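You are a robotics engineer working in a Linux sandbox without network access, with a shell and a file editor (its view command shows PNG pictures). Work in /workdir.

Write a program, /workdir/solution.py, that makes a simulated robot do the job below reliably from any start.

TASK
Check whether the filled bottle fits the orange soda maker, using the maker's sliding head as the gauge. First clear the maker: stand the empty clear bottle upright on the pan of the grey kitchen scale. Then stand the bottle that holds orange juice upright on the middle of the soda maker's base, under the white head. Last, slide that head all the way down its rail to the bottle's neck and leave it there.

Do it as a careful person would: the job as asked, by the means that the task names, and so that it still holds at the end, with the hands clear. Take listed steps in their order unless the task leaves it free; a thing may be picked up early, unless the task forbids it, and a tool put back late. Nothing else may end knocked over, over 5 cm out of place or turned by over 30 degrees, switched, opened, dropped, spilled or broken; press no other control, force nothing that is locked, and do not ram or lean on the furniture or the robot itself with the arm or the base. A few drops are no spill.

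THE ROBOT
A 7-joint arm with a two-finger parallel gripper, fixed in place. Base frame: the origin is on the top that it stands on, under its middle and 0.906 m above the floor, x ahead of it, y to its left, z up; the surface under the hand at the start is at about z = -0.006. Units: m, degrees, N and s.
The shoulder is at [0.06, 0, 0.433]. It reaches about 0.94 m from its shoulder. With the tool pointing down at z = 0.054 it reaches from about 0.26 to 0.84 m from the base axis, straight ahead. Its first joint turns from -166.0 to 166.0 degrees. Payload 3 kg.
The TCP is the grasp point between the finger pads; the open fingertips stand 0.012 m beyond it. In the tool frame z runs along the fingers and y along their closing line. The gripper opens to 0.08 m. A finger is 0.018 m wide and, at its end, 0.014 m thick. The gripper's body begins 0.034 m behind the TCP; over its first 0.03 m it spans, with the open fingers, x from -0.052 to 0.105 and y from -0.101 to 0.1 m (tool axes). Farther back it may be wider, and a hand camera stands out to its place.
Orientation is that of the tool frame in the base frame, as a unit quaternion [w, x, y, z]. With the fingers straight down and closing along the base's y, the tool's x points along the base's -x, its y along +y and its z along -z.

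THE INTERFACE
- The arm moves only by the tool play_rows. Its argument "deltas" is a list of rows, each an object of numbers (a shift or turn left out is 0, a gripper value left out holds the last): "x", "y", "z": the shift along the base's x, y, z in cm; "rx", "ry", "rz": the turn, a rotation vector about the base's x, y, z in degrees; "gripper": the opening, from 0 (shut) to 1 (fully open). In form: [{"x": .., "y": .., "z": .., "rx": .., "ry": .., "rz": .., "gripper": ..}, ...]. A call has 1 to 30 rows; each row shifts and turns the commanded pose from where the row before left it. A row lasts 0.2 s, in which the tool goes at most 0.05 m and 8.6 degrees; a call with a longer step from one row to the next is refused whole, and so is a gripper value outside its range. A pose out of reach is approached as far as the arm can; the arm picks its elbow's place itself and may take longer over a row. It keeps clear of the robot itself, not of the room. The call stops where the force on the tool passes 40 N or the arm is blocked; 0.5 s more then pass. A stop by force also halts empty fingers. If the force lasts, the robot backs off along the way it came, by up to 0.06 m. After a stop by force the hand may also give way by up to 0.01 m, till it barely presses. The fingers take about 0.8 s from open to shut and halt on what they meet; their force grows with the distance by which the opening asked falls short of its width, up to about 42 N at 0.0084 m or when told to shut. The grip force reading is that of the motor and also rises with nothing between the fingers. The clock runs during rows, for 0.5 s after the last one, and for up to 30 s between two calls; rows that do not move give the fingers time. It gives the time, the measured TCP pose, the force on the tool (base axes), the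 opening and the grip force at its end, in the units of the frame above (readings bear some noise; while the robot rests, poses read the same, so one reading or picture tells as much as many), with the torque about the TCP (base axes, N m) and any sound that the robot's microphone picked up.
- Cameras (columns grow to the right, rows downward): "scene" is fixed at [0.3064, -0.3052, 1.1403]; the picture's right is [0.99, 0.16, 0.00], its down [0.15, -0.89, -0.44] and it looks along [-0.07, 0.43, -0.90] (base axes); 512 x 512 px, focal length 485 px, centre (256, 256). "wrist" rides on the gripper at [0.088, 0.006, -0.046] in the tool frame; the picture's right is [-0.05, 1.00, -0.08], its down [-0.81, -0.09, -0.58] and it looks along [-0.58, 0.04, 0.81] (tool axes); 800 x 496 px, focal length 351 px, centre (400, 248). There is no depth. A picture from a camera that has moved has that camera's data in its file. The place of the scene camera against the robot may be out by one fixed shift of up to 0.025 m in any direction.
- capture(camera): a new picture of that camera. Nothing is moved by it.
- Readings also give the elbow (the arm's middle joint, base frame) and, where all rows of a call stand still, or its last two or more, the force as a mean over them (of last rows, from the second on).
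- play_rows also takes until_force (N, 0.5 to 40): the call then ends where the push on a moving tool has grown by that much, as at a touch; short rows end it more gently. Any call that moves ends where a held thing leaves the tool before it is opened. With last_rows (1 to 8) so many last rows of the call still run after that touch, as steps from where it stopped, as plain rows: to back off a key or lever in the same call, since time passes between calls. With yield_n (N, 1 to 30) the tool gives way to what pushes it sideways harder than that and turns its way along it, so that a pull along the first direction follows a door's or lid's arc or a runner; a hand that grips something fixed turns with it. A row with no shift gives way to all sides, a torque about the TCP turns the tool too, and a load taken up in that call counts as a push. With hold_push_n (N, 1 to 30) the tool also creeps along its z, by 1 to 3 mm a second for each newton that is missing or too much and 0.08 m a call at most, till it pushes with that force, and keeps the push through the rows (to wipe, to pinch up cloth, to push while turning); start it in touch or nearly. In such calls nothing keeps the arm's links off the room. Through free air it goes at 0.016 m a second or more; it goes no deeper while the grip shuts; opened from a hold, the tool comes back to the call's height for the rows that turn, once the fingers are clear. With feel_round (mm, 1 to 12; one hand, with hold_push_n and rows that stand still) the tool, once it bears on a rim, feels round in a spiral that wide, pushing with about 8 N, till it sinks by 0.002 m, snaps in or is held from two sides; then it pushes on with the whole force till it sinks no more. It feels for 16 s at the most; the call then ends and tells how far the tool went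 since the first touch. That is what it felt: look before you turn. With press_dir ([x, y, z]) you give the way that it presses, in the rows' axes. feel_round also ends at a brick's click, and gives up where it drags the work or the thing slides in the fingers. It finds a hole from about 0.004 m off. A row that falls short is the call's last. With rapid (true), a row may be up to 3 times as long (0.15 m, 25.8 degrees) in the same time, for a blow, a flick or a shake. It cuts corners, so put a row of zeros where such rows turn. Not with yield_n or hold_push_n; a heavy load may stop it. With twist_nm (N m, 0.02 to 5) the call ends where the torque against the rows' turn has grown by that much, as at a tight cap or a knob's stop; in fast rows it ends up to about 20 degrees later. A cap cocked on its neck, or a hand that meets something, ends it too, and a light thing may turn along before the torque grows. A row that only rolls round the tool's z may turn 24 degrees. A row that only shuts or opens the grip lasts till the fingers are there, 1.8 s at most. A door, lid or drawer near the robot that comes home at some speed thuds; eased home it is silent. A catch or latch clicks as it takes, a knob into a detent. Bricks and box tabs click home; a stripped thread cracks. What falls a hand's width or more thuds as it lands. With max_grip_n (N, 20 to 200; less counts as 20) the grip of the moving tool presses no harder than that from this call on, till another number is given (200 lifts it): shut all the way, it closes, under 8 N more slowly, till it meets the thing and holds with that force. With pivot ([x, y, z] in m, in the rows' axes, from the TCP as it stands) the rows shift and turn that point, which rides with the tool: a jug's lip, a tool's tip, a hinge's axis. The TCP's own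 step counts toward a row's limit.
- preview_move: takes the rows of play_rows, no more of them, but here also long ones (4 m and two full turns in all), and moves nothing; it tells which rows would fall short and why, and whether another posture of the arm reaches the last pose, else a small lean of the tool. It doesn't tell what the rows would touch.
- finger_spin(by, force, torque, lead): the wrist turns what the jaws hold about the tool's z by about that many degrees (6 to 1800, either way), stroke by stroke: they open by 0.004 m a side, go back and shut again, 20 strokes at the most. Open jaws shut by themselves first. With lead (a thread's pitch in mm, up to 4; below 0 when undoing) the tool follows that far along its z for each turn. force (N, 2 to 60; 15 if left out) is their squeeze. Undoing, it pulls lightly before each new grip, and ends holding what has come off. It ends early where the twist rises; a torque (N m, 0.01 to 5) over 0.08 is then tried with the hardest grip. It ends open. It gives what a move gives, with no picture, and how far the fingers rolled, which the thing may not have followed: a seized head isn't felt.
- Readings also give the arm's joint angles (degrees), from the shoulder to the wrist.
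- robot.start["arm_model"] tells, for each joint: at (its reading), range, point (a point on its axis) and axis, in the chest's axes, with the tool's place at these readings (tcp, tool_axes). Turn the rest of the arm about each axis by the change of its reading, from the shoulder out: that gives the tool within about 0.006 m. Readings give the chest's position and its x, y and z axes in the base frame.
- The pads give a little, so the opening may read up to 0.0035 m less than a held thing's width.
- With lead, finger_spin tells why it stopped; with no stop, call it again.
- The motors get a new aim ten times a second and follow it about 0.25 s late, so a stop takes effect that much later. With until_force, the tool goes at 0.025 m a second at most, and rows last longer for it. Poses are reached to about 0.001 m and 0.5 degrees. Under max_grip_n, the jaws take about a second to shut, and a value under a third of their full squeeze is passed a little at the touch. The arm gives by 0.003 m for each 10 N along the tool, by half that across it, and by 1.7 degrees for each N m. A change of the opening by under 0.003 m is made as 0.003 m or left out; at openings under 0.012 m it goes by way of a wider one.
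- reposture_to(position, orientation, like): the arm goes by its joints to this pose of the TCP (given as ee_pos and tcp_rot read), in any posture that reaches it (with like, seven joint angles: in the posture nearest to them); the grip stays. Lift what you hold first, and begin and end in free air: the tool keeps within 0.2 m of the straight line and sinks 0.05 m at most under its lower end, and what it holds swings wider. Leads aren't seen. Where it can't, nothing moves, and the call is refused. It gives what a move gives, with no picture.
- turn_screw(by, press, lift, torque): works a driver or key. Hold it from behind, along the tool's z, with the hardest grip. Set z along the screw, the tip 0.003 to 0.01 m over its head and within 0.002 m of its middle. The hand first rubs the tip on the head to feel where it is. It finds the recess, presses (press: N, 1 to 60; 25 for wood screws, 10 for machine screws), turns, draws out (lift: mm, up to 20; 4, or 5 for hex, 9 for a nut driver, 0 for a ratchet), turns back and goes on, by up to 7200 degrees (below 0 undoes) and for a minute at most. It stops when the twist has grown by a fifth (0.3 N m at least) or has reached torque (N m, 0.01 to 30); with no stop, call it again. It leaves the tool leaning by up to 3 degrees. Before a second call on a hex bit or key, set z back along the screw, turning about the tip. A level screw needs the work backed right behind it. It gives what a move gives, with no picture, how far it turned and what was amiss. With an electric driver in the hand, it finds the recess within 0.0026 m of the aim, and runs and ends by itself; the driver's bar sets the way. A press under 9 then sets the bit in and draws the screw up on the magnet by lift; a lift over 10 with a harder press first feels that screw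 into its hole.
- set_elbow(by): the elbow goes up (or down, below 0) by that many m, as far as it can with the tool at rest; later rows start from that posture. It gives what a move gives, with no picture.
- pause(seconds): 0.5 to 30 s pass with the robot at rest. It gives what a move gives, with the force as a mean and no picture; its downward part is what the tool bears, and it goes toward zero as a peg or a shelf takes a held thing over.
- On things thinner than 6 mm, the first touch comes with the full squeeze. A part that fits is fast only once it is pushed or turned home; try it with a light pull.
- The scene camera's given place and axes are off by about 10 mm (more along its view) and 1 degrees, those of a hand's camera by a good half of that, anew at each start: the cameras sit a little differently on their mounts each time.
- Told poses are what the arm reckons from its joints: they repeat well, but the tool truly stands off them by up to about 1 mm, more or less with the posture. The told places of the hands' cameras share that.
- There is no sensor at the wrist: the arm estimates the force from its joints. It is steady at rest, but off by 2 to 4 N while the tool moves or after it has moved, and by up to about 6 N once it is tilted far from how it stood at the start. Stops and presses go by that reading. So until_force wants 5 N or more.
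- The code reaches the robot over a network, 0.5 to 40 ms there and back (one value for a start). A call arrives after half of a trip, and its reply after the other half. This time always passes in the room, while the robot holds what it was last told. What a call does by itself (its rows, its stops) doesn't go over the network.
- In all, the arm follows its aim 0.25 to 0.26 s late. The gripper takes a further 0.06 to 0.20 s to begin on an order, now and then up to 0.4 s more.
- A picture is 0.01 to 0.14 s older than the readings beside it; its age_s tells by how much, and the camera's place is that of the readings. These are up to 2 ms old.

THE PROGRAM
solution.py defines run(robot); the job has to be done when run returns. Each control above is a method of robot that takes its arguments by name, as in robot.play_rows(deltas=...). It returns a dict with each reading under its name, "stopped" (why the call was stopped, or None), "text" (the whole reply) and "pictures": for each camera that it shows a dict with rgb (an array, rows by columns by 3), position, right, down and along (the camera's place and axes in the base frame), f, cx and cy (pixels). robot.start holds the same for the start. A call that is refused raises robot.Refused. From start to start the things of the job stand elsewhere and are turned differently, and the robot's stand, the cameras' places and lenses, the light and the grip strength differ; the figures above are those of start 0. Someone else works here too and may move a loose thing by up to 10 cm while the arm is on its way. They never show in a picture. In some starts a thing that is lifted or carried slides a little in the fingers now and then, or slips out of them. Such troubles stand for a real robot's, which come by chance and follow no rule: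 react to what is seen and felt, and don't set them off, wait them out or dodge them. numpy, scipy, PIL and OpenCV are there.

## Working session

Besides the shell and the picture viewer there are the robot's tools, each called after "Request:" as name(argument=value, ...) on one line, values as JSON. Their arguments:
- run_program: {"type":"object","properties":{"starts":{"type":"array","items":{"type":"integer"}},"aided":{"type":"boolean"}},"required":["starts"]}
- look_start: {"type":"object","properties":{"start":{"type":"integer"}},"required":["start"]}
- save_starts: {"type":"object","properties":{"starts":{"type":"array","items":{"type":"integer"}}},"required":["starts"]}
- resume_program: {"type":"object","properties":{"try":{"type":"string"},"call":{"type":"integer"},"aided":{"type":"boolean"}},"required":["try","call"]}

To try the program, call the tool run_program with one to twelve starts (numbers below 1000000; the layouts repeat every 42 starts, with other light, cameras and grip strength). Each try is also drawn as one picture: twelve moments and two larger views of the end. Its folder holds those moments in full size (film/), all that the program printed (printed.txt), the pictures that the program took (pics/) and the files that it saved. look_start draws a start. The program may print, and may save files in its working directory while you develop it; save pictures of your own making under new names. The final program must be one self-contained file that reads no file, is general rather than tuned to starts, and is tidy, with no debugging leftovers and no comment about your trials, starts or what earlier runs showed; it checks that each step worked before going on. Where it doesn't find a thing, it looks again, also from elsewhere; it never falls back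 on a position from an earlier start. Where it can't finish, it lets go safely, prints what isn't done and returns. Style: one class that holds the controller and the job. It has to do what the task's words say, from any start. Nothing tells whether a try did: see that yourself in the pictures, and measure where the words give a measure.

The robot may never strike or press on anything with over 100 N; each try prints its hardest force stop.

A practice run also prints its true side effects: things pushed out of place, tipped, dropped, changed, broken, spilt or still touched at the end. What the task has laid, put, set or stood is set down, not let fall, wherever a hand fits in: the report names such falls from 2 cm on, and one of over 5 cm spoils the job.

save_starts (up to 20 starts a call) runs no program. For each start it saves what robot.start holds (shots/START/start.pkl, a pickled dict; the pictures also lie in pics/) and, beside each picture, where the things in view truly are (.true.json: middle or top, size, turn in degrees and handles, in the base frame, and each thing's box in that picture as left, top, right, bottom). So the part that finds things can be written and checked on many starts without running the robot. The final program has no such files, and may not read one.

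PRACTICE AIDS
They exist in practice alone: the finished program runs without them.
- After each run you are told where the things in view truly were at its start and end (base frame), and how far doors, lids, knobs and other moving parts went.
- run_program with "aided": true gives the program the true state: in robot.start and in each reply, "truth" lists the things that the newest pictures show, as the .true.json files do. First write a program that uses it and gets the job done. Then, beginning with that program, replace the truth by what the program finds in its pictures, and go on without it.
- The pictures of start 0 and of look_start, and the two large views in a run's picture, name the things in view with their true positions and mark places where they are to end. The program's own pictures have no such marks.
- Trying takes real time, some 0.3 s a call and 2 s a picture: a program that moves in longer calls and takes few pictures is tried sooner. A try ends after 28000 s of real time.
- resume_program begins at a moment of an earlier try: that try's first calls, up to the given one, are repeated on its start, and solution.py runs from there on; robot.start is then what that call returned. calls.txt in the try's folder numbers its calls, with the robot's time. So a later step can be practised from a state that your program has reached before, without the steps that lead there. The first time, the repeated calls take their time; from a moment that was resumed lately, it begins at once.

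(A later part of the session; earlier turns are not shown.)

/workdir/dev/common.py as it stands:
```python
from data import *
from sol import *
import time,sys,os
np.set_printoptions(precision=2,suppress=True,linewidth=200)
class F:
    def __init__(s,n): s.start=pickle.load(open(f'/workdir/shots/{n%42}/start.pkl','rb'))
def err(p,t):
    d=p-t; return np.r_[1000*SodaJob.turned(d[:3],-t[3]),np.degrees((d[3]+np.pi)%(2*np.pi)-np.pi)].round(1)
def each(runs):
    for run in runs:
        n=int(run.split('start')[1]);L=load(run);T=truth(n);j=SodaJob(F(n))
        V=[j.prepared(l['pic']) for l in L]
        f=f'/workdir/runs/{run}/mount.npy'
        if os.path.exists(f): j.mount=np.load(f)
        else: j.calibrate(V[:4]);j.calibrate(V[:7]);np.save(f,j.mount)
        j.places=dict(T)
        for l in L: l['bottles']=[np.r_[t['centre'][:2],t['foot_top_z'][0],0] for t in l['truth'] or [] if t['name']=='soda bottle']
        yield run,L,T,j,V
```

```bash
cd /workdir/dev; V=2 python sim.py 25 | grep -B3 -A3 "lever -" | sed 's/attemp.//;s/follow.repost.comman//'; V=1 python sim.py 20 24 29 | grep -e "-[0-9]*$" | sed 's/attemp.//;s/follow.repost.comman//'
```

```text
25 2s legs 53 tilt 10 lim 2 6/-15/2 -146/0/0 -24/0/0 6/-15/2 | head 9 bowl 16 lever -32 survey/look_r/look_f/hover/travel/  [ 68 -19   0 124  -5  95 -14] tilt 0 
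    survey/look_r/look_f/hover/travel/  [ 17 -19   0 124   5  95  14] tilt 0 
    survey/look_r/look_f/hover/travel/  [-22 -19   0 124  -5  95 -14] tilt 0 
    survey/look_r/look_f/hover/travel/  [-73 -19   0 124   5  95  14] tilt 0 
--
    load_m/transf/pick/travel/ [-0.11 -0.13  0.21] [  77   11    0  157  -83   71 -102] tilt 0 
    load_m/transf/pick/travel/ [-0.11 -0.13  0.21] [  77   11    0  157  -83   71 -192] tilt 0 
    load_m/transf/pick/glide/comman [-0.04 -0.17  0.18] [  61   18    0  153  -99   68 -189] tilt 0 
    load_m/transf/pick/glide/comman [-0.04 -0.17  0.19] [  61   16    0  154  -99   68 -190] tilt 0 lever -32
    load_m/transf/carry/slide/glide/comman [-0.04 -0.17  0.2 ] [  61   14    0  155  -98   68 -191] tilt 0 lever -32
    load_m/transf/carry/sweep/ [-0.04 -0.17  0.21] [  61   11    0  156  -98   68 -194] tilt 0 lever -32
    load_m/transf/carry/sweep/ [-0.06 -0.12  0.21] [  71   11   -4  156  -99   67 -194] tilt 0 lever -32
    load_m/transf/carry/sweep/ [-0.08 -0.08  0.21] [  80   12   -7  154 -101   65 -194] tilt 0 lever 6
    load_m/transf/carry/sweep/ [-0.09 -0.04  0.21] [  88   13  -11  153 -103   64 -195] tilt 0 
    load_m/transf/carry/sweep/ [-0.11 -0.    0.22] [  96   14  -15  150 -106   61 -195] tilt 0 
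24 2s legs 65 tilt 12 lim 2 6/-15/2 8/0/0 -26/0/0 6/-15/2 -130/0/0 -26/0/0 6/-15/2 | head 9 bowl 16 lever -3 clear_/transf/carry/travel/ [-0.24 -0.35  0.34] [  49  -14  -17  157  -30  104 -194] tilt 12 lever -3
29 2s legs 63 tilt 9 lim 2 2/-30/2 32/-15/3 -29/0/0 2/-30/2 -121/0/0 -29/0/0 2/-30/2 | head 10 bowl -3 lever 15 clear_/transf/pick/glide/comman [-0.14  0.05  0.19] [  87   19  -15  147 -151   55 -183] tilt 0 bowl -3
    clear_/transf/carry/slide/glide/comman [-0.14  0.05  0.2 ] [  86   17  -15  148 -151   54 -184] tilt 0 bowl -3
    clear_/transf/carry/sweep/ [-0.14  0.05  0.2 ] [  86   17  -15  148 -151   54 -184] tilt 0 bowl -2
    clear_/transf/carry/sweep/ [-0.15  0.01  0.2 ] [  85   15  -11  152 -132   59 -189] tilt 0 bowl -2
```

Request:
run_program(starts=[52,53,54,60,61,62,63,64,65,66,67,68], aided=true)

```text
start 52: the program ran to its end; ended at 303 s after 179 calls; force stops 0; side effects: none; picture: runs/020_start52/film.png
truly, at the start (base frame, m): soda bottle middle [0.525, 0.401, 0.114], turned -85.0 degrees; soda bottle middle [0.397, 0.389, 0.098], turned -142.0 degrees; soda maker base top [0.525, 0.401, 0.011], turned -85.0 degrees; soda maker head middle [0.546, 0.403, 0.313], slid to 0.0004 (shut 0.0, open 0.075); citrus press lever middle [0.568, 0.203, 0.308], turned to 59.9 degrees (shut -8.0, open 70.0); kitchen window sash middle [0.774, -0.032, 0.48], slid to -0.0 (shut 0.0, open 0.305); churn crank middle [0.539, -0.016, 0.2], turned to -0.0 degrees (shut 0.0, open 360.0); soda maker gas button middle [0.649, 0.412, 0.358], slid to -0.0 (shut 0.0, open 0.003)
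truly, at the end (base frame, m): soda bottle middle [0.292, -0.147, 0.116], turned 141.0 degrees; soda bottle middle [0.525, 0.401, 0.114], turned -135.0 degrees; soda maker head middle [0.546, 0.403, 0.238], slid to 0.075 (shut 0.0, open 0.075); citrus press lever middle [0.568, 0.203, 0.308], turned to 59.9 degrees (shut -8.0, open 70.0); kitchen window sash middle [0.774, -0.032, 0.48], slid to -0.0 (shut 0.0, open 0.305); churn crank middle [0.539, -0.016, 0.2], turned to -0.0 degrees (shut 0.0, open 360.0)
truly, parts that move: soda maker head slides from 0 (shut) to 75 (open) mm: 0.4 at the start, 0.4 to 75 on the way, 75 at the end; citrus press lever turns from -8 (shut) to 70 (open) degrees: 59.9 at the start, 59.9 to 59.9 on the way, 59.9 at the end; kitchen window sash slides from 0 (shut) to 305 (open) mm: -0 at the start, -0 to -0 on the way, -0 at the end; churn crank turns from 0 (shut) to 360 (open) degrees: -0 at the start, -0 to -0 on the way, -0 at the end; soda maker gas button slides from 0 (shut) to 3 (open) mm: -0 at the start, -0 to -0 on the way, -0 at the end; pepper mill crank turns from 0 (shut) to 360 (open) degrees: -0 at the start, -0 to -0 on the way, -0 at the end; stand mixer speed dial turns from 0 (shut) to 120 (open) degrees: 0 at the start, 0 to 0 on the way, 0 at the end; stand mixer head turns from 0 (shut) to 50 (open) degrees: -0 at the start, -0 to -0 on the way, -0 at the end
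 Done: the juice bottle fits the soda maker.

start 53: the program ran to its end; ended at 312 s after 190 calls; force stops 0; side effects: none; picture: runs/020_start53/film.png
truly, at the start (base frame, m): soda bottle middle [0.789, 0.069, 0.111], turned -133.0 degrees; kitchen scale pan top [0.241, -0.144, 0.01], turned -141.0 degrees; soda bottle middle [0.601, 0.064, 0.095], turned 107.0 degrees; soda maker base top [0.789, 0.069, 0.008], turned -133.0 degrees; soda maker head middle [0.804, 0.055, 0.309], slid to 0.0004 (shut 0.0, open 0.075); citrus press lever middle [0.708, -0.107, 0.304], turned to 59.9 degrees (shut -8.0, open 70.0); kitchen window sash middle [0.658, -0.405, 0.476], slid to -0.0 (shut 0.0, open 0.305); churn crank middle [0.522, -0.217, 0.196], turned to -0.0 degrees (shut 0.0, open 360.0)
truly, at the end (base frame, m): soda bottle middle [0.242, -0.143, 0.113], turned 119.0 degrees; soda bottle middle [0.788, 0.069, 0.111], turned 122.0 degrees; soda maker head middle [0.804, 0.055, 0.234], slid to 0.075 (shut 0.0, open 0.075); citrus press lever middle [0.708, -0.107, 0.304], turned to 59.9 degrees (shut -8.0, open 70.0); churn crank middle [0.522, -0.217, 0.196], turned to -0.0 degrees (shut 0.0, open 360.0)
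truly, parts that move: soda maker head slides from 0 (shut) to 75 (open) mm: 0.4 at the start, 0.4 to 75 on the way, 75 at the end; citrus press lever turns from -8 (shut) to 70 (open) degrees: 59.9 at the start, 59.9 to 59.9 on the way, 59.9 at the end; kitchen window sash slides from 0 (shut) to 305 (open) mm: -0 at the start, -0 to -0 on the way, -0 at the end; churn crank turns from 0 (shut) to 360 (open) degrees: -0 at the start, -0 to -0 on the way, -0 at the end; pepper mill crank turns from 0 (shut) to 360 (open) degrees: -0 at the start, -0 to -0 on the way, -0 at the end; jar sealer door turns from 0 (shut) to 110 (open) degrees: 0 at the start, 0 to 0 on the way, 0 at the end; soda maker gas button slides from 0 (shut) to 3 (open) mm: -0 at the start, -0 to -0 on the way, -0 at the end; stand mixer speed dial turns from 0 (shut) to 120 (open) degrees: 0 at the start, 0 to 0 on the way, 0 at the end
 Done: the juice bottle fits the soda maker.

start 54: the program ran to its end; ended at 265 s after 163 calls; force stops 0; side effects: none; picture: runs/020_start54/film.png
truly, at the start (base frame, m): soda bottle middle [0.49, 0.352, 0.118], turned -80.0 degrees; kitchen scale pan top [0.264, -0.216, 0.017], turned -83.0 degrees; soda bottle middle [0.348, 0.33, 0.102], turned -163.0 degrees; soda maker base top [0.49, 0.352, 0.015], turned -80.0 degrees; soda maker head middle [0.511, 0.356, 0.316], slid to 0.0004 (shut 0.0, open 0.075); stand mixer head middle [0.479, 0.589, 0.285], turned to -0.0 degrees (shut 0.0, open 50.0); stand mixer speed dial middle [0.552, 0.514, 0.287], turned to 0.0 degrees (shut 0.0, open 120.0); soda maker gas button middle [0.613, 0.374, 0.362], slid to -0.0 (shut 0.0, open 0.003)
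truly, at the end (base frame, m): soda bottle middle [0.263, -0.215, 0.12], turned 146.0 degrees; kitchen scale pan top [0.264, -0.216, 0.017], turned -83.0 degrees; soda bottle middle [0.485, 0.351, 0.118], turned -165.0 degrees; soda maker head middle [0.511, 0.356, 0.242], slid to 0.075 (shut 0.0, open 0.075); citrus press lever middle [0.545, 0.161, 0.311], turned to 59.9 degrees (shut -8.0, open 70.0); kitchen window sash middle [0.742, -0.061, 0.484], slid to -0.0 (shut 0.0, open 0.305); churn crank middle [0.578, -0.061, 0.204], turned to -0.0 degrees (shut 0.0, open 360.0)
truly, parts that move: soda maker head slides from 0 (shut) to 75 (open) mm: 0.4 at the start, 0.4 to 75 on the way, 75 at the end; stand mixer head turns from 0 (shut) to 50 (open) degrees: -0 at the start, -0 to -0 on the way, -0 at the end; stand mixer speed dial turns from 0 (shut) to 120 (open) degrees: 0 at the start, 0 to 0 on the way, 0 at the end; soda maker gas button slides from 0 (shut) to 3 (open) mm: -0 at the start, -0 to -0 on the way, -0 at the end; citrus press lever turns from -8 (shut) to 70 (open) degrees: 59.9 at the start, 59.9 to 59.9 on the way, 59.9 at the end; kitchen window sash slides from 0 (shut) to 305 (open) mm: -0 at the start, -0 to -0 on the way, -0 at the end; churn crank turns from 0 (shut) to 360 (open) degrees: -0 at the start, -0 to -0 on the way, -0 at the end; pepper mill crank turns from 0 (shut) to 360 (open) degrees: -0 at the start, -0 to -0 on the way, -0 at the end
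 Done: the juice bottle fits the soda maker.

start 60: the program ran to its end; ended at 211 s after 131 calls; force stops 0; side effects: none; picture: runs/020_start60/film.png
truly, at the start (base frame, m): soda bottle middle [0.455, 0.377, 0.113], turned -95.0 degrees; kitchen scale pan top [0.294, -0.228, 0.012], turned -77.0 degrees; soda bottle middle [0.352, 0.164, 0.097], turned -112.0 degrees; soda maker base top [0.455, 0.377, 0.01], turned -95.0 degrees; soda maker head middle [0.477, 0.375, 0.311], slid to 0.0004 (shut 0.0, open 0.075); citrus press lever middle [0.541, 0.194, 0.306], turned to 59.9 degrees (shut -8.0, open 70.0); soda maker gas button middle [0.58, 0.366, 0.356], slid to -0.0 (shut 0.0, open 0.003); kitchen window sash middle [0.758, -0.016, 0.478], slid to -0.0 (shut 0.0, open 0.305); soda maker middle [0.51, 0.372, 0.174], turned -95.0 degrees; churn crank middle [0.551, -0.035, 0.198], turned to -0.0 degrees (shut 0.0, open 360.0); stand mixer speed dial middle [0.505, 0.535, 0.282], turned to 0.0 degrees (shut 0.0, open 120.0); citrus press middle [0.539, 0.194, 0.101], turned -85.0 degrees; drinking glass middle [0.517, 0.192, 0.045], turned -85.0 degrees
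truly, at the end (base frame, m): soda bottle middle [0.295, -0.225, 0.115], turned 133.0 degrees; soda bottle middle [0.456, 0.377, 0.113], turned -73.0 degrees; soda maker base top [0.455, 0.377, 0.01], turned -95.0 degrees; soda maker head middle [0.477, 0.375, 0.236], slid to 0.075 (shut 0.0, open 0.075); citrus press lever middle [0.541, 0.194, 0.306], turned to 59.9 degrees (shut -8.0, open 70.0); kitchen window sash middle [0.758, -0.016, 0.478], slid to -0.0 (shut 0.0, open 0.305); churn crank middle [0.551, -0.035, 0.198], turned to -0.0 degrees (shut 0.0, open 360.0); soda maker gas button middle [0.58, 0.366, 0.356], slid to -0.0 (shut 0.0, open 0.003)
truly, parts that move: soda maker head slides from 0 (shut) to 75 (open) mm: 0.4 at the start, 0.4 to 75 on the way, 75 at the end; citrus press lever turns from -8 (shut) to 70 (open) degrees: 59.9 at the start, 59.9 to 59.9 on the way, 59.9 at the end; soda maker gas button slides from 0 (shut) to 3 (open) mm: -0 at the start, -0 to -0 on the way, -0 at the end; kitchen window sash slides from 0 (shut) to 305 (open) mm: -0 at the start, -0 to -0 on the way, -0 at the end; churn crank turns from 0 (shut) to 360 (open) degrees: -0 at the start, -0 to -0 on the way, -0 at the end; stand mixer speed dial turns from 0 (shut) to 120 (open) degrees: 0 at the start, 0 to 0 on the way, 0 at the end; stand mixer head turns from 0 (shut) to 50 (open) degrees: -0 at the start, -0 to -0 on the way, -0 at the end; pepper mill crank turns from 0 (shut) to 360 (open) degrees: -0 at the start, -0 to -0 on the way, -0 at the end
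 Done: the juice bottle fits the soda maker.

start 61: the program ran to its end; ended at 261 s after 158 calls; force stops 0; side effects: none; picture: runs/020_start61/film.png
truly, at the start (base frame, m): soda bottle middle [0.504, 0.412, 0.118], turned -93.0 degrees; kitchen scale pan top [0.279, -0.201, 0.017], turned -93.0 degrees; soda bottle middle [0.362, 0.348, 0.102], turned 102.0 degrees; soda maker base top [0.504, 0.412, 0.015], turned -93.0 degrees; soda maker head middle [0.526, 0.411, 0.317], slid to 0.0004 (shut 0.0, open 0.075)
truly, at the end (base frame, m): soda bottle middle [0.279, -0.2, 0.12], turned 133.0 degrees; kitchen scale pan top [0.279, -0.201, 0.017], turned -93.0 degrees; soda bottle middle [0.5, 0.413, 0.118], turned 116.0 degrees; soda maker head middle [0.526, 0.411, 0.242], slid to 0.075 (shut 0.0, open 0.075); citrus press lever middle [0.54, 0.199, 0.312], turned to 59.9 degrees (shut -8.0, open 70.0); churn crank middle [0.508, -0.007, 0.204], turned to -0.0 degrees (shut 0.0, open 360.0); kitchen window sash middle [0.772, -0.007, 0.484], slid to -0.0 (shut 0.0, open 0.305)
truly, parts that move: soda maker head slides from 0 (shut) to 75 (open) mm: 0.4 at the start, 0.4 to 75 on the way, 75 at the end; citrus press lever turns from -8 (shut) to 70 (open) degrees: 59.9 at the start, 59.9 to 59.9 on the way, 59.9 at the end; soda maker gas button slides from 0 (shut) to 3 (open) mm: -0 at the start, -0 to -0 on the way, -0 at the end; churn crank turns from 0 (shut) to 360 (open) degrees: -0 at the start, -0 to -0 on the way, -0 at the end; kitchen window sash slides from 0 (shut) to 305 (open) mm: -0 at the start, -0 to -0 on the way, -0 at the end; pepper mill crank turns from 0 (shut) to 360 (open) degrees: -0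 at the start, -0 to -0 on the way, -0 at the end; stand mixer speed dial turns from 0 (shut) to 120 (open) degrees: 0 at the start, 0 to 0 on the way, 0 at the end; stand mixer head turns from 0 (shut) to 50 (open) degrees: -0 at the start, -0 to -0 on the way, -0 at the end
 Done: the juice bottle fits the soda maker.

start 62: the program ran to its end; ended at 321 s after 196 calls; force stops 0; side effects: none; picture: runs/020_start62/film.png
truly, at the start (base frame, m): soda bottle middle [0.454, 0.581, 0.116], turned -90.0 degrees; kitchen scale pan top [0.265, 0.018, 0.015], turned -94.0 degrees; soda bottle middle [0.309, 0.466, 0.1], turned -83.0 degrees; soda maker base top [0.454, 0.581, 0.013], turned -90.0 degrees; soda maker head middle [0.475, 0.581, 0.314], slid to 0.0008 (shut 0.0, open 0.075); citrus press lever middle [0.53, 0.394, 0.309], turned to 59.9 degrees (shut -8.0, open 70.0); soda maker gas button middle [0.579, 0.58, 0.36], slid to -0.0 (shut 0.0, open 0.003)
truly, at the end (base frame, m): soda bottle middle [0.265, 0.018, 0.118], turned 153.0 degrees; kitchen scale pan top [0.265, 0.018, 0.015], turned -94.0 degrees; soda bottle middle [0.453, 0.581, 0.116], turned -83.0 degrees; soda maker base top [0.454, 0.581, 0.013], turned -90.0 degrees; soda maker head middle [0.475, 0.581, 0.24], slid to 0.075 (shut 0.0, open 0.075); kitchen window sash middle [0.731, 0.191, 0.481], slid to -0.0 (shut 0.0, open 0.305); churn crank middle [0.579, 0.167, 0.202], turned to -0.0 degrees (shut 0.0, open 360.0); pepper mill crank middle [0.553, -0.001, 0.152], turned to -0.0 degrees (shut 0.0, open 360.0)
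truly, parts that move: soda maker head slides from 0 (shut) to 75 (open) mm: 0.8 at the start, 0.8 to 75 on the way, 75 at the end; citrus press lever turns from -8 (shut) to 70 (open) degrees: 59.9 at the start, 59.9 to 59.9 on the way, 59.9 at the end; soda maker gas button slides from 0 (shut) to 3 (open) mm: -0 at the start, -0 to -0 on the way, -0 at the end; kitchen window sash slides from 0 (shut) to 305 (open) mm: -0 at the start, -0 to -0 on the way, -0 at the end; churn crank turns from 0 (shut) to 360 (open) degrees: -0 at the start, -0 to -0 on the way, -0 at the end; pepper mill crank turns from 0 (shut) to 360 (open) degrees: -0 at the start, -0 to -0 on the way, -0 at the end; jar sealer door turns from 0 (shut) to 110 (open) degrees: 0 at the start, 0 to 0 on the way, 0 at the end; stand mixer speed dial turns from 0 (shut) to 120 (open) degrees: 0 at the start, 0 to 0 on the way, 0 at the end
 Done: the juice bottle fits the soda maker.

start 63: the program ran to its end; ended at 270 s after 165 calls; force stops 0; side effects: none; picture: runs/020_start63/film.png
truly, at the start (base frame, m): soda bottle middle [0.496, 0.543, 0.115], turned -83.0 degrees; kitchen scale pan top [0.29, -0.021, 0.014], turned -76.0 degrees; soda bottle middle [0.399, 0.37, 0.099], turned 176.0 degrees; soda maker base top [0.496, 0.543, 0.012], turned -83.0 degrees; soda maker head middle [0.517, 0.546, 0.313], slid to 0.0004 (shut 0.0, open 0.075); kitchen window sash middle [0.768, 0.139, 0.48], slid to -0.0 (shut 0.0, open 0.305); churn crank middle [0.549, 0.16, 0.2], turned to -0.0 degrees (shut 0.0, open 360.0); pepper mill crank middle [0.585, -0.049, 0.15], turned to -0.0 degrees (shut 0.0, open 360.0)
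truly, at the end (base frame, m): soda bottle middle [0.291, -0.018, 0.117], turned 152.0 degrees; kitchen scale pan top [0.29, -0.021, 0.014], turned -76.0 degrees; soda bottle middle [0.493, 0.543, 0.115], turned -162.0 degrees; soda maker base top [0.496, 0.543, 0.012], turned -83.0 degrees; soda maker head middle [0.517, 0.546, 0.238], slid to 0.075 (shut 0.0, open 0.075); kitchen window sash middle [0.768, 0.139, 0.48], slid to -0.0 (shut 0.0, open 0.305); churn crank middle [0.549, 0.16, 0.2], turned to -0.0 degrees (shut 0.0, open 360.0); pepper mill crank middle [0.585, -0.049, 0.15], turned to -0.0 degrees (shut 0.0, open 360.0)
truly, parts that move: soda maker head slides from 0 (shut) to 75 (open) mm: 0.4 at the start, 0.4 to 75 on the way, 75 at the end; kitchen window sash slides from 0 (shut) to 305 (open) mm: -0 at the start, -0 to -0 on the way, -0 at the end; churn crank turns from 0 (shut) to 360 (open) degrees: -0 at the start, -0 to -0 on the way, -0 at the end; pepper mill crank turns from 0 (shut) to 360 (open) degrees: -0 at the start, -0 to -0 on the way, -0 at the end; citrus press lever turns from -8 (shut) to 70 (open) degrees: 59.9 at the start, 59.9 to 59.9 on the way, 59.9 at the end; soda maker gas button slides from 0 (shut) to 3 (open) mm: -0 at the start, -0 to -0 on the way, -0 at the end; jar sealer door turns from 0 (shut) to 110 (open) degrees: 0 at the start, 0 to 0 on the way, 0 at the end; stand mixer speed dial turns from 0 (shut) to 120 (open) degrees: 0 at the start, 0 to 0 on the way, 0 at the end
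 Done: the juice bottle fits the soda maker.

start 64: the program ran to its end; ended at 261 s after 159 calls; force stops 0; side effects: none; picture: runs/020_start64/film.png
truly, at the start (base frame, m): soda bottle middle [0.475, 0.307, 0.112], turned -92.0 degrees; kitchen scale pan top [0.286, -0.295, 0.011], turned -86.0 degrees; soda bottle middle [0.354, 0.229, 0.096], turned 89.0 degrees; soda maker base top [0.475, 0.307, 0.009], turned -92.0 degrees; soda maker head middle [0.496, 0.306, 0.31], slid to 0.0004 (shut 0.0, open 0.075); citrus press lever middle [0.521, 0.096, 0.305], turned to 59.9 degrees (shut -8.0, open 70.0); soda maker gas button middle [0.599, 0.303, 0.355], slid to -0.0 (shut 0.0, open 0.003); kitchen window sash middle [0.77, -0.092, 0.477], slid to -0.0 (shut 0.0, open 0.305)
truly, at the end (base frame, m): soda bottle middle [0.287, -0.295, 0.114], turned 159.0 degrees; kitchen scale pan top [0.286, -0.295, 0.011], turned -86.0 degrees; soda bottle middle [0.474, 0.308, 0.112], turned 115.0 degrees; soda maker head middle [0.496, 0.306, 0.235], slid to 0.075 (shut 0.0, open 0.075); citrus press lever middle [0.521, 0.096, 0.305], turned to 59.9 degrees (shut -8.0, open 70.0); kitchen window sash middle [0.77, -0.092, 0.477], slid to -0.0 (shut 0.0, open 0.305); soda maker gas button middle [0.599, 0.303, 0.355], slid to -0.0 (shut 0.0, open 0.003); churn crank middle [0.608, -0.125, 0.197], turned to -0.0 degrees (shut 0.0, open 360.0)
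truly, parts that move: soda maker head slides from 0 (shut) to 75 (open) mm: 0.4 at the start, 0.4 to 75 on the way, 75 at the end; citrus press lever turns from -8 (shut) to 70 (open) degrees: 59.9 at the start, 59.9 to 59.9 on the way, 59.9 at the end; soda maker gas button slides from 0 (shut) to 3 (open) mm: -0 at the start, -0 to -0 on the way, -0 at the end; kitchen window sash slides from 0 (shut) to 305 (open) mm: -0 at the start, -0 to -0 on the way, -0 at the end; stand mixer head turns from 0 (shut) to 50 (open) degrees: -0 at the start, -0 to -0 on the way, -0 at the end; stand mixer speed dial turns from 0 (shut) to 120 (open) degrees: 0 at the start, 0 to 0 on the way, 0 at the end; churn crank turns from 0 (shut) to 360 (open) degrees: -0 at the start, -0 to -0 on the way, -0 at the end; pepper mill crank turns from 0 (shut) to 360 (open) degrees: -0 at the start, -0 to -0 on the way, -0 at the end
 Done: the juice bottle fits the soda maker.

start 65: the program ran to its end; ended at 197 s after 136 calls; force stops 0; side effects: none; picture: runs/020_start65/film.png
truly, at the start (base frame, m): soda bottle middle [0.514, 0.349, 0.112], turned -80.0 degrees; kitchen scale pan top [0.29, -0.192, 0.011], turned -97.0 degrees; soda bottle middle [0.385, 0.319, 0.096], turned 99.0 degrees; soda maker base top [0.514, 0.349, 0.009], turned -80.0 degrees; soda maker head middle [0.535, 0.353, 0.31], slid to 0.0004 (shut 0.0, open 0.075); citrus press lever middle [0.585, 0.182, 0.305], turned to 59.9 degrees (shut -8.0, open 70.0); kitchen window sash middle [0.776, -0.052, 0.477], slid to -0.0 (shut 0.0, open 0.305); churn crank middle [0.579, -0.033, 0.197], turned to -0.0 degrees (shut 0.0, open 360.0); soda maker gas button middle [0.637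, 0.371, 0.356], slid to -0.0 (shut 0.0, open 0.003)
truly, at the end (base frame, m): soda bottle middle [0.514, 0.349, 0.112], turned -80.0 degrees; kitchen scale pan top [0.29, -0.192, 0.011], turned -97.0 degrees; soda bottle middle [0.427, 0.197, 0.101], turned 62.0 degrees; soda maker base top [0.514, 0.349, 0.009], turned -80.0 degrees; soda maker head middle [0.535, 0.353, 0.31], slid to 0.0004 (shut 0.0, open 0.075); citrus press lever middle [0.584, 0.182, 0.305], turned to 59.8 degrees (shut -8.0, open 70.0); kitchen window sash middle [0.776, -0.052, 0.477], slid to -0.0 (shut 0.0, open 0.305); churn crank middle [0.579, -0.033, 0.197], turned to -0.0 degrees (shut 0.0, open 360.0)
truly, parts that move: soda maker head slides from 0 (shut) to 75 (open) mm: 0.4 at the start, 0.4 to 0.4 on the way, 0.4 at the end; citrus press lever turns from -8 (shut) to 70 (open) degrees: 59.9 at the start, 59.8 to 59.9 on the way, 59.8 at the end; kitchen window sash slides from 0 (shut) to 305 (open) mm: -0 at the start, -0 to -0 on the way, -0 at the end; churn crank turns from 0 (shut) to 360 (open) degrees: -0 at the start, -0 to -0 on the way, -0 at the end; soda maker gas button slides from 0 (shut) to 3 (open) mm: -0 at the start, -0 to -0 on the way, -0 at the end; stand mixer speed dial turns from 0 (shut) to 120 (open) degrees: 0 at the start, 0 to 0 on the way, 0 at the end; pepper mill crank turns from 0 (shut) to 360 (open) degrees: -0 at the start, -0 to -0 on the way, -0 at the end; stand mixer head turns from 0 (shut) to 50 (open) degrees: -0 at the start, -0 to -0 on the way, -0 at the end
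Trouble: the juice bottle is not seen standing.
Trouble: the juice bottle is not seen standing.
Trouble: the juice bottle is not seen standing.
Trouble: the juice bottle is not seen standing.
Not done: stand the empty bottle on the scale.
Not done: stand the juice bottle on the maker's base. Not done: slide the maker's head down.

start 66: the program ran to its end; ended at 48 s after 30 calls; force stops 0; side effects: none; picture: runs/020_start66/film.png
truly, at the start (base frame, m): soda bottle middle [0.519, 0.329, 0.112], turned -94.0 degrees; kitchen scale pan top [0.221, -0.241, 0.011], turned -97.0 degrees; soda bottle middle [0.355, 0.355, 0.096], turned -170.0 degrees; soda maker base top [0.519, 0.329, 0.009], turned -94.0 degrees; soda maker head middle [0.541, 0.328, 0.31], slid to 0.0004 (shut 0.0, open 0.075)
truly, at the end (base frame, m): soda bottle middle [0.519, 0.329, 0.112], turned -94.0 degrees; kitchen scale pan top [0.221, -0.241, 0.011], turned -97.0 degrees; soda bottle middle [0.355, 0.355, 0.096], turned -170.0 degrees; soda maker base top [0.519, 0.329, 0.009], turned -94.0 degrees; soda maker head middle [0.541, 0.328, 0.31], slid to 0.0004 (shut 0.0, open 0.075); citrus press lever middle [0.546, 0.108, 0.305], turned to 59.9 degrees (shut -8.0, open 70.0); kitchen window sash middle [0.737, -0.122, 0.477], slid to -0.0 (shut 0.0, open 0.305); churn crank middle [0.488, -0.115, 0.197], turned to -0.0 degrees (shut 0.0, open 360.0); soda maker gas button middle [0.644, 0.321, 0.355], slid to -0.0 (shut 0.0, open 0.003)
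truly, parts that move: soda maker head slides from 0 (shut) to 75 (open) mm: 0.4 at the start, 0.4 to 0.4 on the way, 0.4 at the end; citrus press lever turns from -8 (shut) to 70 (open) degrees: 59.9 at the start, 59.9 to 59.9 on the way, 59.9 at the end; soda maker gas button slides from 0 (shut) to 3 (open) mm: -0 at the start, -0 to -0 on the way, -0 at the end; kitchen window sash slides from 0 (shut) to 305 (open) mm: -0 at the start, -0 to -0 on the way, -0 at the end; churn crank turns from 0 (shut) to 360 (open) degrees: -0 at the start, -0 to -0 on the way, -0 at the end; pepper mill crank turns from 0 (shut) to 360 (open) degrees: -0 at the start, -0 to -0 on the way, -0 at the end; stand mixer speed dial turns from 0 (shut) to 120 (open) degrees: 0 at the start, 0 to 0 on the way, 0 at the end; stand mixer head turns from 0 (shut) to 50 (open) degrees: -0 at the start, -0 to -0 on the way, -0 at the end
Trouble: the juice bottle is in the way and there is no room beside it.
Trouble: the juice bottle is in the way and there is no room beside it.
Trouble: the juice bottle is in the way and there is no room beside it.
Trouble: the juice bottle is in the way and there is no room beside it.
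Not done: stand the empty bottle on the scale.
Not done: stand the juice bottle on the maker's base. Not done: slide the maker's head down.

start 67: the program ran to its end; ended at 215 s after 130 calls; force stops 0; side effects: none; picture: runs/020_start67/film.png
truly, at the start (base frame, m): soda bottle middle [0.385, 0.413, 0.116], turned -82.0 degrees; kitchen scale pan top [0.306, -0.154, 0.015], turned -77.0 degrees; soda bottle middle [0.372, 0.243, 0.1], turned -48.0 degrees; soda maker base top [0.385, 0.413, 0.013], turned -82.0 degrees; soda maker head middle [0.406, 0.416, 0.314], slid to 0.0008 (shut 0.0, open 0.075); citrus press lever middle [0.546, 0.241, 0.309], turned to 59.9 degrees (shut -8.0, open 70.0); soda maker gas button middle [0.509, 0.43, 0.36], slid to -0.0 (shut 0.0, open 0.003); kitchen window sash middle [0.768, 0.031, 0.481], slid to -0.0 (shut 0.0, open 0.305); churn crank middle [0.574, 0.015, 0.202], turned to -0.0 degrees (shut 0.0, open 360.0)
truly, at the end (base frame, m): soda bottle middle [0.306, -0.154, 0.118], turned 126.0 degrees; kitchen scale pan top [0.306, -0.154, 0.015], turned -77.0 degrees; soda bottle middle [0.385, 0.412, 0.116], turned -18.0 degrees; soda maker base top [0.385, 0.413, 0.013], turned -82.0 degrees; soda maker head middle [0.406, 0.416, 0.239], slid to 0.075 (shut 0.0, open 0.075); kitchen window sash middle [0.768, 0.031, 0.481], slid to -0.0 (shut 0.0, open 0.305); citrus press lever middle [0.546, 0.241, 0.309], turned to 59.9 degrees (shut -8.0, open 70.0); churn crank middle [0.574, 0.015, 0.202], turned to -0.0 degrees (shut 0.0, open 360.0)
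truly, parts that move: soda maker head slides from 0 (shut) to 75 (open) mm: 0.8 at the start, 0.8 to 75 on the way, 75 at the end; citrus press lever turns from -8 (shut) to 70 (open) degrees: 59.9 at the start, 59.9 to 59.9 on the way, 59.9 at the end; soda maker gas button slides from 0 (shut) to 3 (open) mm: -0 at the start, -0 to -0 on the way, -0 at the end; kitchen window sash slides from 0 (shut) to 305 (open) mm: -0 at the start, -0 to -0 on the way, -0 at the end; churn crank turns from 0 (shut) to 360 (open) degrees: -0 at the start, -0 to -0 on the way, -0 at the end; pepper mill crank turns from 0 (shut) to 360 (open) degrees: -0 at the start, -0 to -0 on the way, -0 at the end; stand mixer head turns from 0 (shut) to 50 (open) degrees: -0 at the start, -0 to -0 on the way, -0 at the end; stand mixer speed dial turns from 0 (shut) to 120 (open) degrees: 0 at the start, 0 to 0 on the way, 0 at the end
 Done: the juice bottle fits the soda maker.

start 68: the program ran to its end; ended at 298 s after 180 calls; force stops 0; side effects: none; picture: runs/020_start68/film.png
truly, at the start (base frame, m): soda bottle middle [0.537, 0.313, 0.117], turned -91.0 degrees; kitchen scale pan top [0.248, -0.231, 0.016], turned -101.0 degrees; soda bottle middle [0.381, 0.334, 0.101], turned -115.0 degrees; soda maker base top [0.537, 0.313, 0.014], turned -91.0 degrees; soda maker head middle [0.558, 0.313, 0.315], slid to 0.0004 (shut 0.0, open 0.075); stand mixer head middle [0.551, 0.536, 0.283], turned to -0.0 degrees (shut 0.0, open 50.0)
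truly, at the end (base frame, m): soda bottle middle [0.249, -0.233, 0.119], turned 145.0 degrees; kitchen scale pan top [0.248, -0.231, 0.016], turned -101.0 degrees; soda bottle middle [0.536, 0.313, 0.117], turned -124.0 degrees; soda maker head middle [0.558, 0.313, 0.24], slid to 0.075 (shut 0.0, open 0.075); citrus press lever middle [0.567, 0.131, 0.31], turned to 59.9 degrees (shut -8.0, open 70.0); kitchen window sash middle [0.748, -0.137, 0.482], slid to -0.0 (shut 0.0, open 0.305); churn crank middle [0.548, -0.095, 0.202], turned to -0.0 degrees (shut 0.0, open 360.0); soda maker gas button middle [0.662, 0.311, 0.36], slid to -0.0 (shut 0.0, open 0.003)
truly, parts that move: soda maker head slides from 0 (shut) to 75 (open) mm: 0.4 at the start, 0.4 to 75 on the way, 75 at the end; stand mixer head turns from 0 (shut) to 50 (open) degrees: -0 at the start, -0 to -0 on the way, -0 at the end; citrus press lever turns from -8 (shut) to 70 (open) degrees: 59.9 at the start, 59.9 to 59.9 on the way, 59.9 at the end; soda maker gas button slides from 0 (shut) to 3 (open) mm: -0 at the start, -0 to -0 on the way, -0 at the end; churn crank turns from 0 (shut) to 360 (open) degrees: -0 at the start, -0 to -0 on the way, -0 at the end; kitchen window sash slides from 0 (shut) to 305 (open) mm: -0 at the start, -0 to -0 on the way, -0 at the end; stand mixer speed dial turns from 0 (shut) to 120 (open) degrees: 0 at the start, 0 to 0 on the way, 0 at the end; pepper mill crank turns from 0 (shut) to 360 (open) degrees: -0 at the start, -0 to -0 on the way, -0 at the end
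 Done: the juice bottle fits the soda maker.
```

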